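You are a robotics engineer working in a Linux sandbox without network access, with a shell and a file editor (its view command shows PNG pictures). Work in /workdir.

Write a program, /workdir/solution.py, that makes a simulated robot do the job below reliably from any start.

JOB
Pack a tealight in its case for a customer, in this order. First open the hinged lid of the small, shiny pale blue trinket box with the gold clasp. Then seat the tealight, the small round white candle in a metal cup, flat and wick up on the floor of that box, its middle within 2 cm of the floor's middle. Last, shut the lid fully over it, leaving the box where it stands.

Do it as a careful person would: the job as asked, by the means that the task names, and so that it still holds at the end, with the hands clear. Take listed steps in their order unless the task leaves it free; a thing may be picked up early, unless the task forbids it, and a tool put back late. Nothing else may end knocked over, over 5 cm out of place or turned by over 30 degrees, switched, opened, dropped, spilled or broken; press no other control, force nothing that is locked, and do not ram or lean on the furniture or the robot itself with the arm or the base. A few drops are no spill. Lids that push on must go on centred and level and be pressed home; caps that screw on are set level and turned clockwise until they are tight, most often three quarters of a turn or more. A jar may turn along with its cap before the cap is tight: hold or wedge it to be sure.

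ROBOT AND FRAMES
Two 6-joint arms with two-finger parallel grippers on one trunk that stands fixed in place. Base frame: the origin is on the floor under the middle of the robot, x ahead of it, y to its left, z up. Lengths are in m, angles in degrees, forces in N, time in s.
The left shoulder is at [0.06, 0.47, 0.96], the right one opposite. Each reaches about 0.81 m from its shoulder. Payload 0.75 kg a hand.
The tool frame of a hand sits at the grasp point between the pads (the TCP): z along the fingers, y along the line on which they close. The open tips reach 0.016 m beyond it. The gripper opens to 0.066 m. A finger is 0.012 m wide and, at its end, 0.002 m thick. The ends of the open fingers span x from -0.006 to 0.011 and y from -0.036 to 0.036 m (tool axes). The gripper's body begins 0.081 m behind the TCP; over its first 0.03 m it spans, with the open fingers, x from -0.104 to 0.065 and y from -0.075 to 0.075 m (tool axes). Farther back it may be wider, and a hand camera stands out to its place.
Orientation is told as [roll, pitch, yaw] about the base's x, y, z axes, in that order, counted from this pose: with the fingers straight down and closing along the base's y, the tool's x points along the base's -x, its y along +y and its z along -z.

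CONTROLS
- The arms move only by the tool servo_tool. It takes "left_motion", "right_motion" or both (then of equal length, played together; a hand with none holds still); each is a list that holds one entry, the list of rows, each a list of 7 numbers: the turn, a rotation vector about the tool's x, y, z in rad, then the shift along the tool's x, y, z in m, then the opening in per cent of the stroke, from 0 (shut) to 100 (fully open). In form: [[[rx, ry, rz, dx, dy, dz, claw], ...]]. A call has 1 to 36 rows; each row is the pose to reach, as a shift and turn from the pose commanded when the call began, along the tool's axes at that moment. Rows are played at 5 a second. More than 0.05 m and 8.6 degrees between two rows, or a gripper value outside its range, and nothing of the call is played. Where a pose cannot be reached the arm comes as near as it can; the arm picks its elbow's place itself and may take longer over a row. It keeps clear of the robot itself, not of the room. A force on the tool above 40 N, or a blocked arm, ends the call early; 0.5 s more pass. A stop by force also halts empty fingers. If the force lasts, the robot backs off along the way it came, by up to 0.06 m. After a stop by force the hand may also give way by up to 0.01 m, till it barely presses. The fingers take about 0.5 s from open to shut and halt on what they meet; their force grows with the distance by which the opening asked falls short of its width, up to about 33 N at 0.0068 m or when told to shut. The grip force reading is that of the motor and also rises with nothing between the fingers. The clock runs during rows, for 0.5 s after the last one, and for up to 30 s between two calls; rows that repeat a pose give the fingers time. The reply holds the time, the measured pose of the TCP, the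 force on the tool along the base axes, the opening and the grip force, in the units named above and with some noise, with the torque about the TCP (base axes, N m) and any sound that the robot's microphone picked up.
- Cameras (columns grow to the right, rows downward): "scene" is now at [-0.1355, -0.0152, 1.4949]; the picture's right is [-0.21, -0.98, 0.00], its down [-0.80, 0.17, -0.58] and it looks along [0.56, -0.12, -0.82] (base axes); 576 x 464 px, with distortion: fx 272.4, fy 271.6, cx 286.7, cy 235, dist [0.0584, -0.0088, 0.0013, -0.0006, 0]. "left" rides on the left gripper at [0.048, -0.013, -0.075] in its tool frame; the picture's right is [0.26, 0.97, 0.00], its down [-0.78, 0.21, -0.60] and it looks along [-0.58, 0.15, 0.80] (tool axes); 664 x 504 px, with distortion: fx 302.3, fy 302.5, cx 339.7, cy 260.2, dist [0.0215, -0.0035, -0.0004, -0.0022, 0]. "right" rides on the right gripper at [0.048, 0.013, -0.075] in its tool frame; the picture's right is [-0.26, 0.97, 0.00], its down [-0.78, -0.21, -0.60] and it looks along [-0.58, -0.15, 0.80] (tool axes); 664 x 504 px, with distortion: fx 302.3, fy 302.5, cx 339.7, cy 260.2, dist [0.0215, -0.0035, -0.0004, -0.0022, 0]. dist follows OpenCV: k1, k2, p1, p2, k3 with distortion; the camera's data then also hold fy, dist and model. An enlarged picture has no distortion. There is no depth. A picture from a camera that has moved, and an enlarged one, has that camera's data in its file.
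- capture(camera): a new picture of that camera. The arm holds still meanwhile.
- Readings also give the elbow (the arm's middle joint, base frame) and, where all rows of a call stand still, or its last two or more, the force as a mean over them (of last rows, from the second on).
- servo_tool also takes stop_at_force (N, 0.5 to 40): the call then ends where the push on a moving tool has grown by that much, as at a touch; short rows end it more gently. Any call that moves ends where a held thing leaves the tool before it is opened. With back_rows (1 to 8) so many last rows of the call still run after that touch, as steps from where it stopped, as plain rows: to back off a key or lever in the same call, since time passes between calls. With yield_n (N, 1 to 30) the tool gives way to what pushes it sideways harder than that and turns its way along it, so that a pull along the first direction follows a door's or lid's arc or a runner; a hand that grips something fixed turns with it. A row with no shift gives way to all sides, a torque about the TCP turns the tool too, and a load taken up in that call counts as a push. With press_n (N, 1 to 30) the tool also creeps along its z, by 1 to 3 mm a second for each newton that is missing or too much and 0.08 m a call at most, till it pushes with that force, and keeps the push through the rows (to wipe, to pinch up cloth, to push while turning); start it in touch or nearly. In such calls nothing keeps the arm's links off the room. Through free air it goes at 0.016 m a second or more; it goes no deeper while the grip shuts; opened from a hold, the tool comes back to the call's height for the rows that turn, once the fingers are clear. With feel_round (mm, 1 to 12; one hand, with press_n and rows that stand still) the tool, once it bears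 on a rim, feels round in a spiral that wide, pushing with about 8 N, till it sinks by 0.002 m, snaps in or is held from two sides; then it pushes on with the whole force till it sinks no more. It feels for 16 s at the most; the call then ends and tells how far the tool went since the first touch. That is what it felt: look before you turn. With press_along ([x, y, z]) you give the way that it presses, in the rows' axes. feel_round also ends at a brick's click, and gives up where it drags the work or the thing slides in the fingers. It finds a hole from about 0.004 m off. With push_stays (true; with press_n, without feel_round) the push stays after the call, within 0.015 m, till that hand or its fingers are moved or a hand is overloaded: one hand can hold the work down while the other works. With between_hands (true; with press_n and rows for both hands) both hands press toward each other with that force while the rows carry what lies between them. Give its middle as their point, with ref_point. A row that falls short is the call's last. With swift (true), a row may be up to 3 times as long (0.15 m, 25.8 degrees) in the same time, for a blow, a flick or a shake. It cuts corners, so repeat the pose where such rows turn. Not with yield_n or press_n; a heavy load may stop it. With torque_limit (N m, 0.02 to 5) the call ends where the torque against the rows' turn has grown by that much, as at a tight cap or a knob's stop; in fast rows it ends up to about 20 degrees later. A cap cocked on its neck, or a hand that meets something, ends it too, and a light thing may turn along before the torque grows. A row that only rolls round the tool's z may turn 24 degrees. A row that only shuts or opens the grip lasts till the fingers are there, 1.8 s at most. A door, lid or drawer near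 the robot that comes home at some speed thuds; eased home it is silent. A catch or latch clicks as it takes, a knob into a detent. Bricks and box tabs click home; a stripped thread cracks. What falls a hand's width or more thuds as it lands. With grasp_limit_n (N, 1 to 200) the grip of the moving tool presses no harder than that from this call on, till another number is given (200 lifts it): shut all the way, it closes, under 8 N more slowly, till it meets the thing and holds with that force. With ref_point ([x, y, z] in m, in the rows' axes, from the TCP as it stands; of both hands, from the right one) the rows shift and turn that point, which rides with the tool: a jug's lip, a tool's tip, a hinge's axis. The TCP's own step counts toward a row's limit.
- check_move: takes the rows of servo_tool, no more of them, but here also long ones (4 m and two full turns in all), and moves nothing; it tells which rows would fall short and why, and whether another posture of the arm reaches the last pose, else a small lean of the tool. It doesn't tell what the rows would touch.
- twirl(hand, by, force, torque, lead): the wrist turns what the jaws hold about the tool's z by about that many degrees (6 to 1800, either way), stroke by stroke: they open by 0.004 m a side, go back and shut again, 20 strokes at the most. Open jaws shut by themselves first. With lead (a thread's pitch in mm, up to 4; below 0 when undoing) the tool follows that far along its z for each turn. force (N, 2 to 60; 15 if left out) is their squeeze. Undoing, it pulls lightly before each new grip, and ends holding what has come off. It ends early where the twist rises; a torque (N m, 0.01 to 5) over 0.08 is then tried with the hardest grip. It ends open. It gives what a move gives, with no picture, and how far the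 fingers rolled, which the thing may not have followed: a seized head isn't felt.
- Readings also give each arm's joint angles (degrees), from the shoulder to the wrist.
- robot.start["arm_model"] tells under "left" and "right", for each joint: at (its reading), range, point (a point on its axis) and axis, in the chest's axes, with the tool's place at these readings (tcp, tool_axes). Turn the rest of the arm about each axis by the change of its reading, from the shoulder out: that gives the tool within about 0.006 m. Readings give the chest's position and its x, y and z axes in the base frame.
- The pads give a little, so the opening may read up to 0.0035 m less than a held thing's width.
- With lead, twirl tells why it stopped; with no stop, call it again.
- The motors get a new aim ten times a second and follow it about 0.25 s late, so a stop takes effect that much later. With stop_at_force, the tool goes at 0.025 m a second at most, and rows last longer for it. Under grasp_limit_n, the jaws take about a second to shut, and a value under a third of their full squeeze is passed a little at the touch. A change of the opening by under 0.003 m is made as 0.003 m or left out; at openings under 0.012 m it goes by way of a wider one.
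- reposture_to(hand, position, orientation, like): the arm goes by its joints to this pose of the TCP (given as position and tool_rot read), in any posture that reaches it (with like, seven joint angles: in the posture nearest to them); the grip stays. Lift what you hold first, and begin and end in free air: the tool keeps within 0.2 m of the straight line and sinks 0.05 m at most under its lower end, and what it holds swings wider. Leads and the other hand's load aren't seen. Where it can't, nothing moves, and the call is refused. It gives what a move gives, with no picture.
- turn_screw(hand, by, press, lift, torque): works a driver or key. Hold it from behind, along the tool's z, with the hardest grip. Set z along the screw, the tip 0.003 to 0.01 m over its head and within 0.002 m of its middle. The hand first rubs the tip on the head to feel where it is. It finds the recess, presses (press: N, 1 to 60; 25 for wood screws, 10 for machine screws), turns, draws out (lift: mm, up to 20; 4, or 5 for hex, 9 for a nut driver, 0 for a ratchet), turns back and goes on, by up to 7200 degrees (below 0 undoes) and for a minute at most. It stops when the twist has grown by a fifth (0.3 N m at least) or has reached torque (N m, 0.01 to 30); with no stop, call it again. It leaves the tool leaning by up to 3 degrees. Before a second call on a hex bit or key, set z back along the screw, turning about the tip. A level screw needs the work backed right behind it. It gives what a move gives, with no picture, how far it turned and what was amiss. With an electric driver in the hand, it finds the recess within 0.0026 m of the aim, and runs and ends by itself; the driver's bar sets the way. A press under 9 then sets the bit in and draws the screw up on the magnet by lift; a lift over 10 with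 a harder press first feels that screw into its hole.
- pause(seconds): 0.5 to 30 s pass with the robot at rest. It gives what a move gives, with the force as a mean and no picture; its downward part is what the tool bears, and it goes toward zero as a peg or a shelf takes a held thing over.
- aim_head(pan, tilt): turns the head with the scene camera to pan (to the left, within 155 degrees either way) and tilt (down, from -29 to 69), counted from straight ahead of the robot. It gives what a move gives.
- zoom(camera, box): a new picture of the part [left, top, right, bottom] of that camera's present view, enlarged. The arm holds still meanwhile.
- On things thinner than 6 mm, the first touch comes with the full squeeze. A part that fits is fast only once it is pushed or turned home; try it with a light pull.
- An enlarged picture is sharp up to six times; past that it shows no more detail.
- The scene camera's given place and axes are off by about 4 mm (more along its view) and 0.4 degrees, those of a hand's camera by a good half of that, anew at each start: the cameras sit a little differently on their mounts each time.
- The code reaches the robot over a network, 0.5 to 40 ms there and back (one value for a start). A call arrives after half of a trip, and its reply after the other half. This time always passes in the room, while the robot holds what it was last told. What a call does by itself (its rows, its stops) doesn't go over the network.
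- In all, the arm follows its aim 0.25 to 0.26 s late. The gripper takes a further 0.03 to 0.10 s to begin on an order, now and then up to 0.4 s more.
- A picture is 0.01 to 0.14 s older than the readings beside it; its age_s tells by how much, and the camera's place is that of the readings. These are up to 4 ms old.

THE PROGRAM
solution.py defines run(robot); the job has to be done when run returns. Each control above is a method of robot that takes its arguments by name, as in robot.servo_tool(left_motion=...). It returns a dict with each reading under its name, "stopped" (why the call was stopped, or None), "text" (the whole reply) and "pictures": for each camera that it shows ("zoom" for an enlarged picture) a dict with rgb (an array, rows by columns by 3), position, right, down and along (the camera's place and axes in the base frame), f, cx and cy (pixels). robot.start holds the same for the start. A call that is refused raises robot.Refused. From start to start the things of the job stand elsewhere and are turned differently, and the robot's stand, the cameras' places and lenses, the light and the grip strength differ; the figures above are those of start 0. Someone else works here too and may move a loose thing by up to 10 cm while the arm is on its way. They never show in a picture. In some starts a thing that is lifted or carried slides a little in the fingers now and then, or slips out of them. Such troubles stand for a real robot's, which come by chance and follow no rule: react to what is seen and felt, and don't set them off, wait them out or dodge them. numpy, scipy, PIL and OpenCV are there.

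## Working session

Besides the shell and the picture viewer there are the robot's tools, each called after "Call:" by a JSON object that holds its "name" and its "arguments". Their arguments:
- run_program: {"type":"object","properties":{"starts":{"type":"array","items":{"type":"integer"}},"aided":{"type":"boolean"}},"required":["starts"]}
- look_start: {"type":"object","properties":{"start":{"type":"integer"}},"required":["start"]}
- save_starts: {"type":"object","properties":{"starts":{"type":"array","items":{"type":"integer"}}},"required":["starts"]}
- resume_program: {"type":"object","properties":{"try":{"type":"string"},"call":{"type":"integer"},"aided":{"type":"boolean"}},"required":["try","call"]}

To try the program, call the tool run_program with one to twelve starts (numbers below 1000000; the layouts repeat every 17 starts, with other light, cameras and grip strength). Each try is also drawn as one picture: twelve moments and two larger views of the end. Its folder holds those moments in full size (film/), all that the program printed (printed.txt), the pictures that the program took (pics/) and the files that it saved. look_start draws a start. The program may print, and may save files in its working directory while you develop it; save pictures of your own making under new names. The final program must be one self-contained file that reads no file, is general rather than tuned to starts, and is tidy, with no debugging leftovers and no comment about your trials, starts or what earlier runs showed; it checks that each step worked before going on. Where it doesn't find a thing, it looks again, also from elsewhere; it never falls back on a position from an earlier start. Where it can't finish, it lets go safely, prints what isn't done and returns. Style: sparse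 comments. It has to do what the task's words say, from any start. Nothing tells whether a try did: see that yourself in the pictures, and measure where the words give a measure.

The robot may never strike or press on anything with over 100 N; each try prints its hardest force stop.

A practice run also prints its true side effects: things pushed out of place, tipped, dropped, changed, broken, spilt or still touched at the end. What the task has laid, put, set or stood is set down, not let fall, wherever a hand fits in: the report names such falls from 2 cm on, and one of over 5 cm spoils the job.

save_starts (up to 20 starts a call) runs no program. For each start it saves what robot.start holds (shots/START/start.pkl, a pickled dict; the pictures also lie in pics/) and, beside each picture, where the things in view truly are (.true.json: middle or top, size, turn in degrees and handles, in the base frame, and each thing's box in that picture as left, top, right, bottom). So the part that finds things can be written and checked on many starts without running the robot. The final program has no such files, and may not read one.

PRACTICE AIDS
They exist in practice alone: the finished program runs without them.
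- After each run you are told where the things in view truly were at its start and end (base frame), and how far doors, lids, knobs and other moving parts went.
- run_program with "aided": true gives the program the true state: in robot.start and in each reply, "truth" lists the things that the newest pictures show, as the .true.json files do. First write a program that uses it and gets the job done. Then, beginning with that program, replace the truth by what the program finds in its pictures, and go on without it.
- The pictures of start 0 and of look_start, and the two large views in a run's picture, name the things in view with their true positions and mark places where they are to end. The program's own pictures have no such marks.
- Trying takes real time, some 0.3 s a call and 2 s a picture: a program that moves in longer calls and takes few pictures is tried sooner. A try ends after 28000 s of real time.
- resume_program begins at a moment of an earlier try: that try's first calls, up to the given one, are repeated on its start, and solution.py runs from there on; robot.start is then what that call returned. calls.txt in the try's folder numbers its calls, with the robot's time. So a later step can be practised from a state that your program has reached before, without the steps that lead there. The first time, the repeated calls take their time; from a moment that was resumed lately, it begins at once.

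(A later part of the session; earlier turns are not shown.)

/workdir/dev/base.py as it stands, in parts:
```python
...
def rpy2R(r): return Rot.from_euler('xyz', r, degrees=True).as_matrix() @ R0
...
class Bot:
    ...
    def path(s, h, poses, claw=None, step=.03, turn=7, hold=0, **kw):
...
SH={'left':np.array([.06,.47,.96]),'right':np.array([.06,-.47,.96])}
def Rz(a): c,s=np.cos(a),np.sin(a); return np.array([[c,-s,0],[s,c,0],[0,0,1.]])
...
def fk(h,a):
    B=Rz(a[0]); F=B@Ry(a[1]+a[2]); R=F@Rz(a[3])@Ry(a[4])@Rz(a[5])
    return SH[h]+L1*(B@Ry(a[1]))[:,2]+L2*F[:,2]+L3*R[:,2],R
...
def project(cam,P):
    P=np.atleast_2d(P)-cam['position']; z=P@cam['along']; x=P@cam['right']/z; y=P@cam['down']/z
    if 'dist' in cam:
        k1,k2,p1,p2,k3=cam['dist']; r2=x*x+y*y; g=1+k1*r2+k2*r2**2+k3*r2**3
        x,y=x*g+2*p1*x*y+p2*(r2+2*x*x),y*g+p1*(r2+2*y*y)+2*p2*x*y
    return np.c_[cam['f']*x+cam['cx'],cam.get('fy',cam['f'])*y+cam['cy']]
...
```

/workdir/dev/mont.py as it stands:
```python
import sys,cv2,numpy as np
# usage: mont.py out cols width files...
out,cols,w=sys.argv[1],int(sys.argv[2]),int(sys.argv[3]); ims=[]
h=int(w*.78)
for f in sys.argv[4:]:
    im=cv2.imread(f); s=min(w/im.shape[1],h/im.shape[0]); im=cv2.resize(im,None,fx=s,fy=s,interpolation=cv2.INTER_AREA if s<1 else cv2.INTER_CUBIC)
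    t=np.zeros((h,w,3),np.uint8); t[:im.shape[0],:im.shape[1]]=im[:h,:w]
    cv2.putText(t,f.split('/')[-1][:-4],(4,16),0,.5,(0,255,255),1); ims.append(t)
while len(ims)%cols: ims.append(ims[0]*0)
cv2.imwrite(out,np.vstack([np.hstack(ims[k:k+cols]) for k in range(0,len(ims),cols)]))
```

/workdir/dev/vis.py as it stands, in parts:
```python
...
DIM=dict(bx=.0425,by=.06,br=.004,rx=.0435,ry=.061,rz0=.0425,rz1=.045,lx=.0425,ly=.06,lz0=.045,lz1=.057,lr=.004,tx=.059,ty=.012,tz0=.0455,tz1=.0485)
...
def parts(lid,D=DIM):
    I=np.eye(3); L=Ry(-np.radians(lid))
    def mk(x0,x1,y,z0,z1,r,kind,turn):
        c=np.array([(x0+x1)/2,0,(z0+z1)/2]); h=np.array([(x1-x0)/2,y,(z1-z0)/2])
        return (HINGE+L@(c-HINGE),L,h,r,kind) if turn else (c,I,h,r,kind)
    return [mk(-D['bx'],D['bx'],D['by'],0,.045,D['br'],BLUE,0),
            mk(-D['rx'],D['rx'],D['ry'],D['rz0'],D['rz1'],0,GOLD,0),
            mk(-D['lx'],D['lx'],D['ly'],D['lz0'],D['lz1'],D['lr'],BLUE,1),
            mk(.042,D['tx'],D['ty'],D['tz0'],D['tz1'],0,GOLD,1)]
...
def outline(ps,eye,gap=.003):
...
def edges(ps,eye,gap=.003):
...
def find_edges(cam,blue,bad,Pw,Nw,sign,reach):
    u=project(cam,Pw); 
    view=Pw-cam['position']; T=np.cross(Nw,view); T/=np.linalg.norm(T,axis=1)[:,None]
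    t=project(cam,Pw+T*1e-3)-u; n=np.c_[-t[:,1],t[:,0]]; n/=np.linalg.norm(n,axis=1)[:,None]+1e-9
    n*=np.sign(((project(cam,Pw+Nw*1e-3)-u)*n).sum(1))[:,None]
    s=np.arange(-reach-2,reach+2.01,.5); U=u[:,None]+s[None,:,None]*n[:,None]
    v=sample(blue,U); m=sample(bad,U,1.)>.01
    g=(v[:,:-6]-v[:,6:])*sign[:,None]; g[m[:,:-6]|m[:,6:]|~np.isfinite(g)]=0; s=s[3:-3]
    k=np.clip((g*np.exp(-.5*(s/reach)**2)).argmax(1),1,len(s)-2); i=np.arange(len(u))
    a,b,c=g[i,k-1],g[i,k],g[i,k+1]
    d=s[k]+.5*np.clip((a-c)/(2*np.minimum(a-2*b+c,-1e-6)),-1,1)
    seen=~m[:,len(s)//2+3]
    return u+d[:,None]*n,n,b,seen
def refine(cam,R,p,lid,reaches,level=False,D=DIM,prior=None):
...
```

Call:
{"name": "run_program", "arguments": {"starts": [17,18,19,20,21,22,23,24,30], "aided": true}}

```text
start 17: the program crashed; ended at 3 s after 4 calls; force stops 0; side effects: none; picture: runs/007_start17/film.png
truly, at the start (base frame, m): blue trinket box lid middle [0.329, -0.075, 0.971], turned to -0.0 degrees (shut 0.0, open 105.0); tealight middle [0.415, 0.06, 0.928], turned 27.0 degrees; blue trinket box middle [0.329, -0.074, 0.942], turned -2.0 degrees; artificial tulip middle [0.636, 0.716, 0.935], turned -90.0 degrees; orange-handled panda mug middle [0.64, 0.295, 0.96], turned -90.0 degrees
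truly, at the end (base frame, m): blue trinket box lid middle [0.329, -0.075, 0.971], turned to -0.0 degrees (shut 0.0, open 105.0); tealight middle [0.415, 0.06, 0.928], turned 27.0 degrees; sponge middle [0.62, -0.35, 0.936]; artificial tulip middle [0.636, 0.716, 0.935], turned -90.0 degrees; orange-handled panda mug middle [0.64, 0.295, 0.96], turned -90.0 degrees; spray bottle trigger middle [0.743, -0.38, 1.145], turned to -0.0 degrees (shut 0.0, open 20.0)
truly, parts that move: blue trinket box lid turns from 0 (shut) to 105 (open) degrees: -0 at the start, -0 to -0 on the way, -0 at the end; spray bottle trigger turns from 0 (shut) to 20 (open) degrees: -0 at the start, -0 to -0 on the way, -0 at the end
Traceback (most recent call last):
  File "solution.py", line 199, in run
    b.look(np.array(T['blue trinket box']['centre'])+[0,0,.02],.14,'box')
                    ~^^^^^^^^^^^^^^^^^^^^
KeyError: 'blue trinket box'

start 18: the program crashed; ended at 3 s after 4 calls; force stops 0; side effects: none; picture: runs/007_start18/film.png
truly, at the start (base frame, m): blue trinket box lid middle [0.457, -0.035, 0.971], turned to -0.0 degrees (shut 0.0, open 105.0); tealight middle [0.584, 0.269, 0.928], turned -102.0 degrees; blue trinket box middle [0.457, -0.035, 0.942], turned -107.0 degrees
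truly, at the end (base frame, m): blue trinket box lid middle [0.457, -0.035, 0.971], turned to -0.0 degrees (shut 0.0, open 105.0); tealight middle [0.584, 0.269, 0.928], turned -102.0 degrees
truly, parts that move: blue trinket box lid turns from 0 (shut) to 105 (open) degrees: -0 at the start, -0 to -0 on the way, -0 at the end
Traceback (most recent call last):
  File "solution.py", line 199, in run
    b.look(np.array(T['blue trinket box']['centre'])+[0,0,.02],.14,'box')
                    ~^^^^^^^^^^^^^^^^^^^^
KeyError: 'blue trinket box'

start 19: the program crashed; ended at 5 s after 5 calls; force stops 0; side effects: none; picture: runs/007_start19/film.png
truly, at the start (base frame, m): blue trinket box lid middle [0.409, -0.07, 0.971], turned to -0.0 degrees (shut 0.0, open 105.0); tealight middle [0.408, 0.28, 0.928], turned -149.0 degrees; blue trinket box middle [0.409, -0.07, 0.942], turned 144.0 degrees; purple gift box lid middle [0.658, 0.17, 1.036], turned to 0.1 degrees (shut 0.0, open 115.0)
truly, at the end (base frame, m): blue trinket box lid middle [0.409, -0.07, 0.971], turned to -0.0 degrees (shut 0.0, open 105.0); tealight middle [0.408, 0.28, 0.928], turned -149.0 degrees; orange-handled panda mug middle [0.676, 0.345, 0.96], turned -90.0 degrees
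truly, parts that move: blue trinket box lid turns from 0 (shut) to 105 (open) degrees: -0 at the start, -0 to -0 on the way, -0 at the end; purple gift box lid turns from 0 (shut) to 115 (open) degrees: 0.1 at the start, 0.1 to 0.1 on the way, 0.1 at the end
Traceback (most recent call last):
  File "solution.py", line 199, in run
    b.look(np.array(T['blue trinket box']['centre'])+[0,0,.02],.14,'box')
                    ~^^^^^^^^^^^^^^^^^^^^
KeyError: 'blue trinket box'

start 20: the program crashed; ended at 5 s after 5 calls; force stops 0; side effects: none; picture: runs/007_start20/film.png
truly, at the start (base frame, m): blue trinket box lid middle [0.448, -0.008, 0.971], turned to -0.0 degrees (shut 0.0, open 105.0); tealight middle [0.295, 0.07, 0.928], turned -174.0 degrees; blue trinket box middle [0.448, -0.008, 0.942], turned -143.0 degrees; purple gift box lid middle [0.597, 0.17, 1.036], turned to 0.1 degrees (shut 0.0, open 115.0); gift box middle [0.603, 0.17, 0.977], turned -90.0 degrees
truly, at the end (base frame, m): blue trinket box lid middle [0.448, -0.008, 0.971], turned to -0.0 degrees (shut 0.0, open 105.0); tealight middle [0.295, 0.07, 0.928], turned -174.0 degrees; orange-handled panda mug middle [0.615, 0.345, 0.96], turned -90.0 degrees; sponge middle [0.62, -0.3, 0.936]; purple gift box lid middle [0.597, 0.17, 1.036], turned to 0.1 degrees (shut 0.0, open 115.0); artificial tulip middle [0.636, 0.766, 0.935], turned -90.0 degrees; water jug middle [0.7, -0.56, 1.005], turned 110.0 degrees
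truly, parts that move: blue trinket box lid turns from 0 (shut) to 105 (open) degrees: -0 at the start, -0 to -0 on the way, -0 at the end; purple gift box lid turns from 0 (shut) to 115 (open) degrees: 0.1 at the start, 0.1 to 0.1 on the way, 0.1 at the end
Traceback (most recent call last):
  File "solution.py", line 199, in run
    b.look(np.array(T['blue trinket box']['centre'])+[0,0,.02],.14,'box')
                    ~^^^^^^^^^^^^^^^^^^^^
KeyError: 'blue trinket box'

start 21: the program crashed; ended at 3 s after 4 calls; force stops 0; side effects: none; picture: runs/007_start21/film.png
truly, at the start (base frame, m): blue trinket box lid middle [0.429, 0.05, 0.971], turned to -0.0 degrees (shut 0.0, open 105.0); tealight middle [0.347, 0.192, 0.928], turned -44.0 degrees; purple gift box lid middle [0.561, 0.17, 1.036], turned to 0.1 degrees (shut 0.0, open 115.0); blue trinket box middle [0.429, 0.05, 0.942], turned 172.0 degrees; gift box middle [0.567, 0.17, 0.977], turned -90.0 degrees; sponge middle [0.57, -0.3, 0.936]; orange-handled panda mug middle [0.579, 0.345, 0.96], turned -90.0 degrees; water jug middle [0.65, -0.56, 1.005], turned 110.0 degrees; spray bottle trigger middle [0.693, -0.33, 1.145], turned to -0.0 degrees (shut 0.0, open 20.0)
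truly, at the end (base frame, m): blue trinket box lid middle [0.429, 0.05, 0.971], turned to -0.0 degrees (shut 0.0, open 105.0); tealight middle [0.347, 0.192, 0.928], turned -44.0 degrees; orange-handled panda mug middle [0.579, 0.345, 0.96], turned -90.0 degrees; sponge middle [0.57, -0.3, 0.936]; water jug middle [0.65, -0.56, 1.005], turned 110.0 degrees; artificial tulip middle [0.586, 0.766, 0.935], turned -90.0 degrees; purple gift box lid middle [0.561, 0.17, 1.036], turned to 0.1 degrees (shut 0.0, open 115.0); spray bottle trigger middle [0.693, -0.33, 1.145], turned to -0.0 degrees (shut 0.0, open 20.0); gift box middle [0.567, 0.17, 0.977], turned -90.0 degrees
truly, parts that move: blue trinket box lid turns from 0 (shut) to 105 (open) degrees: -0 at the start, -0 to -0 on the way, -0 at the end; purple gift box lid turns from 0 (shut) to 115 (open) degrees: 0.1 at the start, 0.1 to 0.1 on the way, 0.1 at the end; spray bottle trigger turns from 0 (shut) to 20 (open) degrees: -0 at the start, -0 to -0 on the way, -0 at the end
Traceback (most recent call last):
  File "solution.py", line 199, in run
    b.look(np.array(T['blue trinket box']['centre'])+[0,0,.02],.14,'box')
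                    ~^^^^^^^^^^^^^^^^^^^^
KeyError: 'blue trinket box'

start 22: the program crashed; ended at 3 s after 4 calls; force stops 0; side effects: none; picture: runs/007_start22/film.png
truly, at the start (base frame, m): blue trinket box lid middle [0.424, 0.008, 0.971], turned to -0.0 degrees (shut 0.0, open 105.0); tealight middle [0.413, 0.219, 0.928], turned 55.0 degrees; blue trinket box middle [0.424, 0.008, 0.942], turned 142.0 degrees; purple gift box lid middle [0.582, 0.12, 1.036], turned to 0.1 degrees (shut 0.0, open 115.0); gift box middle [0.588, 0.12, 0.977], turned -90.0 degrees; sponge middle [0.62, -0.35, 0.936]; orange-handled panda mug middle [0.6, 0.295, 0.96], turned -90.0 degrees
truly, at the end (base frame, m): blue trinket box lid middle [0.424, 0.008, 0.971], turned to -0.0 degrees (shut 0.0, open 105.0); tealight middle [0.413, 0.219, 0.928], turned 55.0 degrees; orange-handled panda mug middle [0.6, 0.295, 0.96], turned -90.0 degrees; sponge middle [0.62, -0.35, 0.936]; artificial tulip middle [0.636, 0.716, 0.935], turned -90.0 degrees
truly, parts that move: blue trinket box lid turns from 0 (shut) to 105 (open) degrees: -0 at the start, -0 to -0 on the way, -0 at the end; purple gift box lid turns from 0 (shut) to 115 (open) degrees: 0.1 at the start, 0.1 to 0.1 on the way, 0.1 at the end
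Traceback (most recent call last):
  File "solution.py", line 199, in run
    b.look(np.array(T['blue trinket box']['centre'])+[0,0,.02],.14,'box')
                    ~^^^^^^^^^^^^^^^^^^^^
KeyError: 'blue trinket box'

start 23: the program crashed; ended at 5 s after 5 calls; force stops 0; side effects: none; picture: runs/007_start23/film.png
truly, at the start (base frame, m): blue trinket box lid middle [0.388, -0.066, 0.971], turned to -0.0 degrees (shut 0.0, open 105.0); tealight middle [0.402, 0.273, 0.928], turned 149.0 degrees; blue trinket box middle [0.388, -0.066, 0.942], turned 158.0 degrees; purple gift box lid middle [0.642, 0.22, 1.036], turned to 0.1 degrees (shut 0.0, open 115.0); gift box middle [0.648, 0.22, 0.977], turned -90.0 degrees
truly, at the end (base frame, m): blue trinket box lid middle [0.388, -0.066, 0.971], turned to -0.0 degrees (shut 0.0, open 105.0); tealight middle [0.402, 0.273, 0.928], turned 149.0 degrees; orange-handled panda mug middle [0.66, 0.395, 0.96], turned -90.0 degrees; purple gift box lid middle [0.642, 0.22, 1.036], turned to 0.1 degrees (shut 0.0, open 115.0)
truly, parts that move: blue trinket box lid turns from 0 (shut) to 105 (open) degrees: -0 at the start, -0 to -0 on the way, -0 at the end; purple gift box lid turns from 0 (shut) to 115 (open) degrees: 0.1 at the start, 0.1 to 0.1 on the way, 0.1 at the end
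Traceback (most recent call last):
  File "solution.py", line 199, in run
    b.look(np.array(T['blue trinket box']['centre'])+[0,0,.02],.14,'box')
                    ~^^^^^^^^^^^^^^^^^^^^
KeyError: 'blue trinket box'

start 24: the program crashed; ended at 5 s after 5 calls; force stops 0; side effects: none; picture: runs/007_start24/film.png
truly, at the start (base frame, m): blue trinket box lid middle [0.454, -0.083, 0.971], turned to -0.0 degrees (shut 0.0, open 105.0); tealight middle [0.365, 0.212, 0.928], turned -147.0 degrees; blue trinket box middle [0.454, -0.083, 0.942], turned 176.0 degrees; purple gift box lid middle [0.605, 0.17, 1.036], turned to 0.1 degrees (shut 0.0, open 115.0); gift box middle [0.611, 0.17, 0.977], turned -90.0 degrees
truly, at the end (base frame, m): blue trinket box lid middle [0.454, -0.083, 0.971], turned to -0.0 degrees (shut 0.0, open 105.0); tealight middle [0.365, 0.212, 0.928], turned -147.0 degrees; trinket blue top [0.454, -0.083, 0.925], turned 176.0 degrees; orange-handled panda mug middle [0.623, 0.345, 0.96], turned -90.0 degrees; sponge middle [0.62, -0.3, 0.936]; artificial tulip middle [0.636, 0.766, 0.935], turned -90.0 degrees; purple gift box lid middle [0.605, 0.17, 1.036], turned to 0.1 degrees (shut 0.0, open 115.0); water jug middle [0.7, -0.56, 1.005], turned 110.0 degrees
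truly, parts that move: blue trinket box lid turns from 0 (shut) to 105 (open) degrees: -0 at the start, -0 to -0 on the way, -0 at the end; purple gift box lid turns from 0 (shut) to 115 (open) degrees: 0.1 at the start, 0.1 to 0.1 on the way, 0.1 at the end
Traceback (most recent call last):
  File "solution.py", line 199, in run
    b.look(np.array(T['blue trinket box']['centre'])+[0,0,.02],.14,'box')
                    ~^^^^^^^^^^^^^^^^^^^^
KeyError: 'blue trinket box'

start 30: the program crashed; ended at 5 s after 5 calls; force stops 0; side effects: none; picture: runs/007_start30/film.png
truly, at the start (base frame, m): blue trinket box lid middle [0.427, -0.022, 0.971], turned to -0.0 degrees (shut 0.0, open 105.0); tealight middle [0.375, 0.124, 0.928], turned -125.0 degrees; blue trinket box middle [0.427, -0.021, 0.942], turned 12.0 degrees; purple gift box lid middle [0.649, 0.19, 1.036], turned to 0.1 degrees (shut 0.0, open 115.0); gift box middle [0.655, 0.19, 0.977], turned -90.0 degrees
truly, at the end (base frame, m): blue trinket box lid middle [0.427, -0.022, 0.971], turned to -0.0 degrees (shut 0.0, open 105.0); tealight middle [0.375, 0.124, 0.928], turned -125.0 degrees; sponge middle [0.62, -0.3, 0.936]; orange-handled panda mug middle [0.667, 0.365, 0.96], turned -90.0 degrees; artificial tulip middle [0.636, 0.766, 0.935], turned -90.0 degrees; water jug middle [0.7, -0.56, 1.005], turned 110.0 degrees
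truly, parts that move: blue trinket box lid turns from 0 (shut) to 105 (open) degrees: -0 at the start, -0 to -0 on the way, -0 at the end; purple gift box lid turns from 0 (shut) to 115 (open) degrees: 0.1 at the start, 0.1 to 0.1 on the way, 0.1 at the end
Traceback (most recent call last):
  File "solution.py", line 199, in run
    b.look(np.array(T['blue trinket box']['centre'])+[0,0,.02],.14,'box')
                    ~^^^^^^^^^^^^^^^^^^^^
KeyError: 'blue trinket box'
```

```bash
cd /workdir; python3 dev/mont.py /tmp/m.png 3 500 runs/007_start{17,18,20,21,22,24}/pics/*zoom.png
```

```text
(no output)
```

View /tmp/m.png

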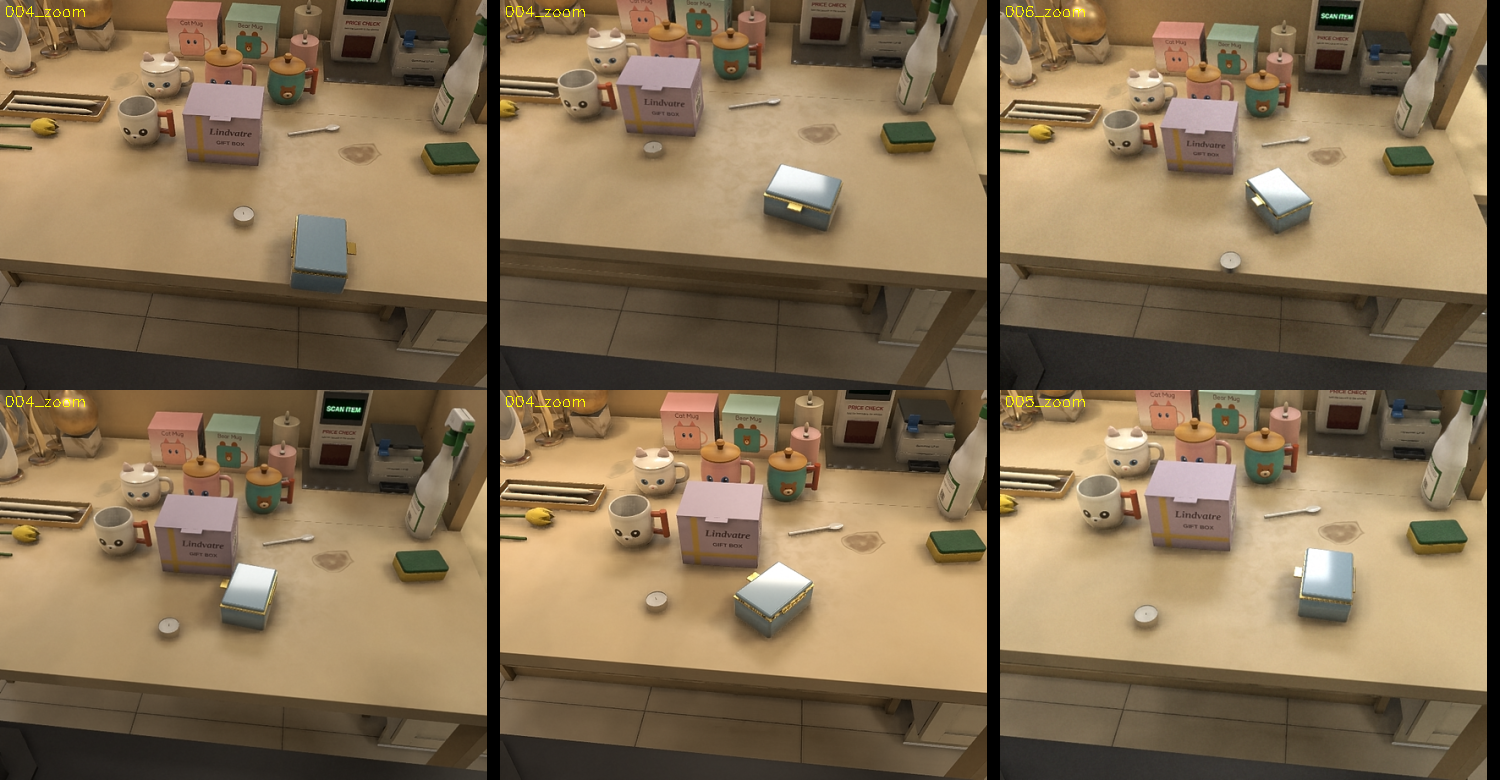

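```bash
cd /workdir; sed -i "s/D\['rz1'\],0,GOLD,0)/D['rz1'],0,GOLD,1)/" dev/vis.py; cat > /tmp/d.py <<'E'
import sys,glob; sys.path.insert(0,'/workdir/dev')
from vis import *
import vis
from scipy.optimize import least_squares
np.set_printoptions(suppress=True,precision=2,linewidth=200)
V=[]
for run in ['005_start15','002_start11','006_start15']+[p.split('/')[-1] for p in sorted(glob.glob('/workdir/runs/007*'))]:
  log=pickle.load(open(f'/workdir/runs/{run}/log.pkl','rb')); lid=0
  for e in log:
    o=e[3]
    for t in o.get('truth',[]):
        if t['name']=='blue trinket box lid':
            ax=t['axis']; Rb=Rz(np.arctan2(ax[1],ax[0])+np.pi/2); p0=np.r_[t['pivot'][:2],.92]+Rb[:,0]*.0445; lid=t['now']
    if (e[1] in('box','area') or e[2].get('camera')=='left') and abs(lid)<.1:
        V.append([list(o['pictures'].values())[0],Rb,p0,e[1]!='',p0])
V=[v for i,v in enumerate(V)]
D=dict(DIM); D.update(rz0=.045,rz1=.047,lz0=.047,tz0=.045,tz1=.049)
keys=['lx','ly','lz1','lz0','lr','rx','rz0','tx','tz0','tz1','ty','ry']
for rnd in range(4):
    infos=[]
    for v in V:
        v[1],v[2],info=refine(v[0],v[1],v[2],0,[30,30,20,20,12,8,5,4,3,3][(0 if not v[3] else 4) if rnd==0 else 6:],level=v[3],D=D)
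        ps=parts(0,D); eye=(v[0]['position']-v[2])@v[1]
        P,N,sign,K,_=edges(ps,eye); infos.append(info)
    # linearise each sample's position in the dimensions by nearest-edge offsets
    rows=[];rhs=[];n=len(V)
    for vi,(v,info) in enumerate(zip(V,infos)):
        cam,R,p=v[:3]; P=info['P']; Pw=p+P@R.T; u=project(cam,Pw); nn=info['n']
        G=np.stack([((project(cam,Pw+e*1e-4)-u)*nn).sum(1)/1e-4 for e in np.eye(3)],1)
        J=np.zeros((len(P),len(keys)+6*n)); J[:,len(keys)+6*vi:len(keys)+6*vi+6]=np.c_[G,np.cross(Pw-p,G)]
        eye=(cam['position']-p)@R; P0,N0,K0=outline(parts(0,D),eye,.0005)
        for k,key in enumerate(keys):
            D2=dict(D); D2[key]+=1e-4; P1,N1,K1=outline(parts(0,D2),eye,.0005)
            for i in range(len(P)):
                m=K1==info['K'][i]; j=np.linalg.norm(P1[m]-P[i],axis=1).argmin()
                J[i,k]=((P1[m][j]-P[i])@N1[m][j])*(G[i]@(R@N1[m][j]))/1e-4 if np.linalg.norm(P1[m][j]-P[i])<.0006 else 0
        w=np.sqrt(info['w']*(info['K']>0)/(1+info['r']**2)); rows.append(J*w[:,None]); rhs.append(info['r']*w)
        if v[3]:
            for a,ww,val in [(2,300,.92-p[2]),(3,1e5,0),(4,1e5,0)]:
                r=np.zeros(J.shape[1]); r[len(keys)+6*vi+a]=ww*(3 if a==2 else 1); rows.append(r[None]); rhs.append([val*ww*3])
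    r=np.zeros((len(keys),J.shape[1])); r[:,:len(keys)]=np.eye(len(keys))*1000; r[keys.index('rz0'),keys.index('rz0')]=1e5; rows.append(r); rhs.append(np.zeros(len(keys)))
    x=np.linalg.lstsq(np.vstack(rows),np.concatenate(rhs),rcond=None)[0]
    for k,key in enumerate(keys): D[key]+=x[k]
    print({k:round(D[k]*1e3,1).item() for k in keys}, np.mean([np.sqrt(np.average(i['r']**2,weights=i['w'])) for i in infos]))
for v,i in zip(V,infos):
    if v[3]: print((v[2]-v[4])*1e3,np.sqrt(np.average(i['r']**2,weights=i['w'])).round(2))
E
time python3 /tmp/d.py
```

```text
{'lx': 41.0, 'ly': 58.4, 'lz1': 55.4, 'lz0': 46.9, 'lr': 3.6, 'rx': 43.0, 'rz0': 45.0, 'tx': 57.0, 'tz0': 44.8, 'tz1': 50.8, 'ty': 11.3, 'ry': 61.1} 0.9453322712728772
{'lx': 40.9, 'ly': 58.3, 'lz1': 55.9, 'lz0': 47.5, 'lr': 3.9, 'rx': 42.5, 'rz0': 45.0, 'tx': 56.7, 'tz0': 45.3, 'tz1': 51.5, 'ty': 11.4, 'ry': 60.7} 0.7184765165336
{'lx': 40.8, 'ly': 58.4, 'lz1': 56.3, 'lz0': 47.7, 'lr': 4.3, 'rx': 42.3, 'rz0': 45.0, 'tx': 56.7, 'tz0': 45.6, 'tz1': 51.6, 'ty': 11.5, 'ry': 60.5} 0.7287039740652822
{'lx': 40.9, 'ly': 58.4, 'lz1': 56.5, 'lz0': 47.8, 'lr': 4.5, 'rx': 42.2, 'rz0': 45.0, 'tx': 56.7, 'tz0': 45.7, 'tz1': 51.6, 'ty': 11.6, 'ry': 60.4} 0.7291789571816818
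[ 4.63 -3.36  1.  ] 0.79
[ 3.63 -3.36  2.04] 0.45
[ 4.53 -3.35  1.2 ] 0.71
[-0.15  1.52 -1.59] 0.77
[ 10.26  -3.97 -15.2 ] 0.9
[ 2.96 -1.68 -3.05] 0.77
[0.46 3.33 4.23] 0.68
[-3.88  0.65  2.24] 1.11
[ 1.05  1.37 -4.07] 0.86
[ 5.97 -0.42 -3.5 ] 0.77
[4.22 5.52 2.57] 0.52
[ 6.1   0.48 -0.84] 1.01
real	0m27.229s
user	0m27.671s
sys	0m0.136s
```

```bash
cd /workdir; cat > /tmp/t.py <<'E'
import sys; sys.path.insert(0,'/workdir/dev')
from vis import *
np.set_printoptions(suppress=True,precision=1,linewidth=200)
out=[]
for h in SH:
    acc=None
    for i in range(17):
        s=pickle.load(open(f'/workdir/shots/{i}/start.pkl','rb')); cam=s['pictures'][h]
        m=(cv2.GaussianBlur(cam['rgb'],(0,0),1).max(2)<70).astype('u1')
        if acc is None: acc=cam['rgb'][...,::-1].copy()
        cs,_=cv2.findContours(m,cv2.RETR_EXTERNAL,cv2.CHAIN_APPROX_NONE)
        cv2.drawContours(acc,[c for c in cs if len(c)>700],-1,(0,255,0),1)
        p=np.array(s[h+'_position']);R=rpy2R(s[h+'_tool_rot'])
        if i<3: print(h,cam['f'],cam['cx'],cam['cy'],(cam['position']-p)@R*1e3,np.round(np.array(cam['along'])@R*100,1),s[h+'_finger_gap'])
    for sg in(-1,1):
        for d in(0,.02,.04,.06):
            for x in (np.interp(d,[0,.065],[-.005,-.030]),np.interp(d,[0,.05,.062],[.006,.017,.029])):
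                for y in (0,.002+.4*d):
                    u=project(cam,p+R@[x,sg*(.033+y),.016-d])[0]; cv2.circle(acc,tuple(np.round(u).astype(int)),3,(0,0,255),-1)
    out.append(acc)
cv2.imwrite('/tmp/m.png',np.hstack(out))
E
python3 /tmp/t.py
```

```text
left 302.3 339.7 260.2 [ 48.6 -12.4 -75.1] [-57.6  15.3  80.3] 0.066
left 302.3 339.7 260.2 [ 48.3 -13.5 -75.1] [-57.7  15.1  80.3] 0.0659
left 302.3 339.7 260.2 [ 47.4 -12.  -75.1] [-57.7  15.4  80.2] 0.066
right 302.3 339.7 260.2 [ 47.8  13.2 -74.9] [-57.6 -15.2  80.3] 0.066
right 302.3 339.7 260.2 [ 48.4  12.7 -74.6] [-57.7 -15.4  80.2] 0.0659
right 302.3 339.7 260.2 [ 47.3  12.8 -74.7] [-57.8 -15.1  80.2] 0.066
```

View /tmp/m.png

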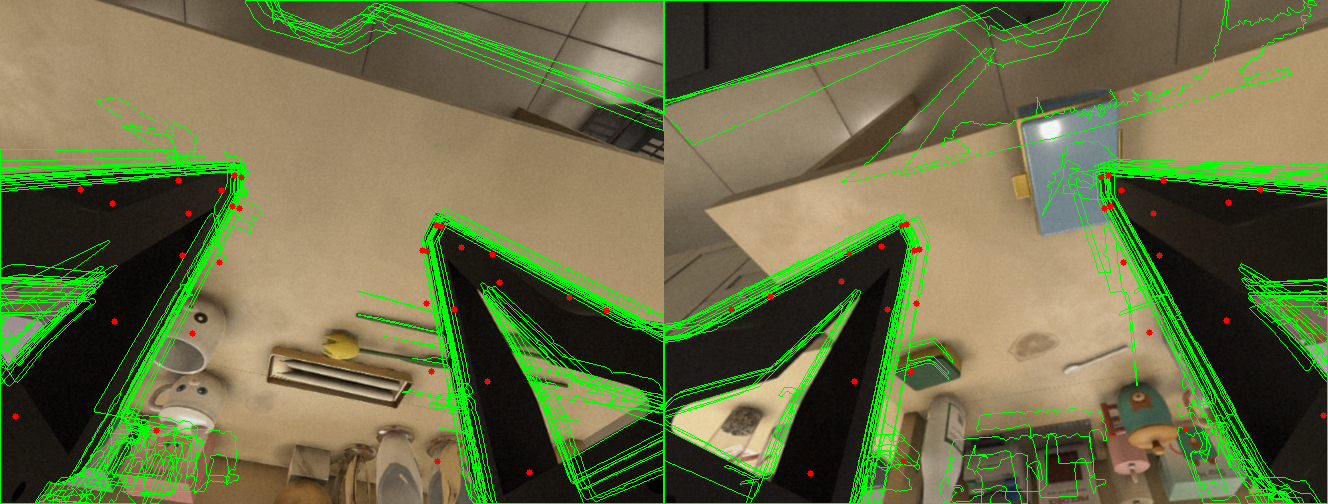

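```bash
cd /workdir; cat > /tmp/t.py <<'E'
import sys; sys.path.insert(0,'/workdir/dev')
from vis import *
from scipy.optimize import least_squares
np.set_printoptions(suppress=True,precision=2,linewidth=200)
E=[]
for run in ['004_start11','006_start15']:
  for e in pickle.load(open(f'/workdir/runs/{run}/log.pkl','rb')):
    o=e[3]
    if 'left_position' not in o: continue
    q=np.array(o['left_joint angles']); a=np.radians([-q[0],q[1]+11.23,q[3]-11.23,-q[4],q[5],-q[6]]); p,R=fk('left',a)
    E.append([*((p-o['left_position'])*1e3),*np.degrees(Rot.from_matrix(R@rpy2R(o['left_tool_rot']).T).as_rotvec())])
E=np.array(E); print(E.mean(0),E.std(0))
def model(m,gap):
    P,N=[],[]
    for s in(-1,1):
        for d in np.arange(.003,.04,.003):
            P+=[(m[0]+m[1]*d,s*(gap/2+.002+.4*d),.016-d),(m[2]+m[3]*d,s*(gap/2+m[4]+.1*d),.016-d)]; N+=[(1,s*.3,0),(-1,-s*.5,0)]
        for x in np.arange(-.002,.0061,.001): P.append((x,s*(gap/2+m[4]),.016)); N.append((0,-s,.5))
    return np.array(P),np.array(N,float)
m=np.array([.008,.22,-.004,-.36,0]); data=[]
for h in SH:
    for i in range(17):
        s=pickle.load(open(f'/workdir/shots/{i}/start.pkl','rb')); cam=dict(s['pictures'][h]); sg=1 if h=='right' else -1
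        R=rpy2R(s[h+'_tool_rot'])
        for k in('right','down','along'): cam[k]=np.array(cam[k])@R
        cam['position']=np.array([.048,sg*.013,-.075]); data.append([cam,np.zeros(3),s[h+'_finger_gap']])
for rnd in range(5):
    obs=[]
    for d in data:
        cam,t,gap=d; dark=-np.log(cv2.GaussianBlur(cam['rgb'].astype('f4'),(0,0),.8).mean(2)+20)
        P,N=model(m,gap)
        for reach in ([25,15,8] if rnd==0 else [5]):
            tgt,n,g,seen=find_edges(cam,dark,dark*0,P-t,N,np.ones(len(P)),reach); w=np.clip(g-.2,0,.3)/.3
            t=least_squares(lambda t:((project(cam,P-t)-tgt)*n).sum(1)*w,t,loss='cauchy',f_scale=reach/5,x_scale=1e-3).x
        d[1]=t; obs.append((tgt,n,w))
    def f(x):
        T=x[5:].reshape(-1,3)
        return np.concatenate([((project(d[0],model(x[:5],d[2])[0]-t)-o[0])*o[1]).sum(1)*o[2] for d,o,t in zip(data,obs,T)]+[T.ravel()*500,T.mean(0)*1e5])
    if rnd<3:
        r=least_squares(f,np.r_[m,np.ravel([d[1] for d in data])],loss='soft_l1',x_scale='jac',max_nfev=8); m=r.x[:5]
        for d,t in zip(data,r.x[5:].reshape(-1,3)): d[1]=t
        print(m*1e3,np.median(np.abs(r.fun)))
T=np.array([d[1] for d in data])*1e3; print(T.mean(0),T.std(0),np.abs(T).max(0),T[:17].mean(0))
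E
time python3 /tmp/t.py
```

```text
[-0.01  0.03  0.11  0.02  0.01 -0.04] [0.26 0.24 0.32 0.05 0.05 0.05]
[   8.07  211.34   -2.   -348.36    0.07] 0.3507837054556784
[   8.15  210.29   -1.71 -355.11    0.02] 0.2472895481951653
[   8.21  211.11   -1.59 -358.92    0.02] 0.2727731865187478
[-0.86  0.09  0.14] [1.83 1.75 2.3 ] [5.89 4.4  5.  ] [-1.24  0.79  0.21]
real	0m7.805s
user	0m9.147s
sys	0m0.204s
```

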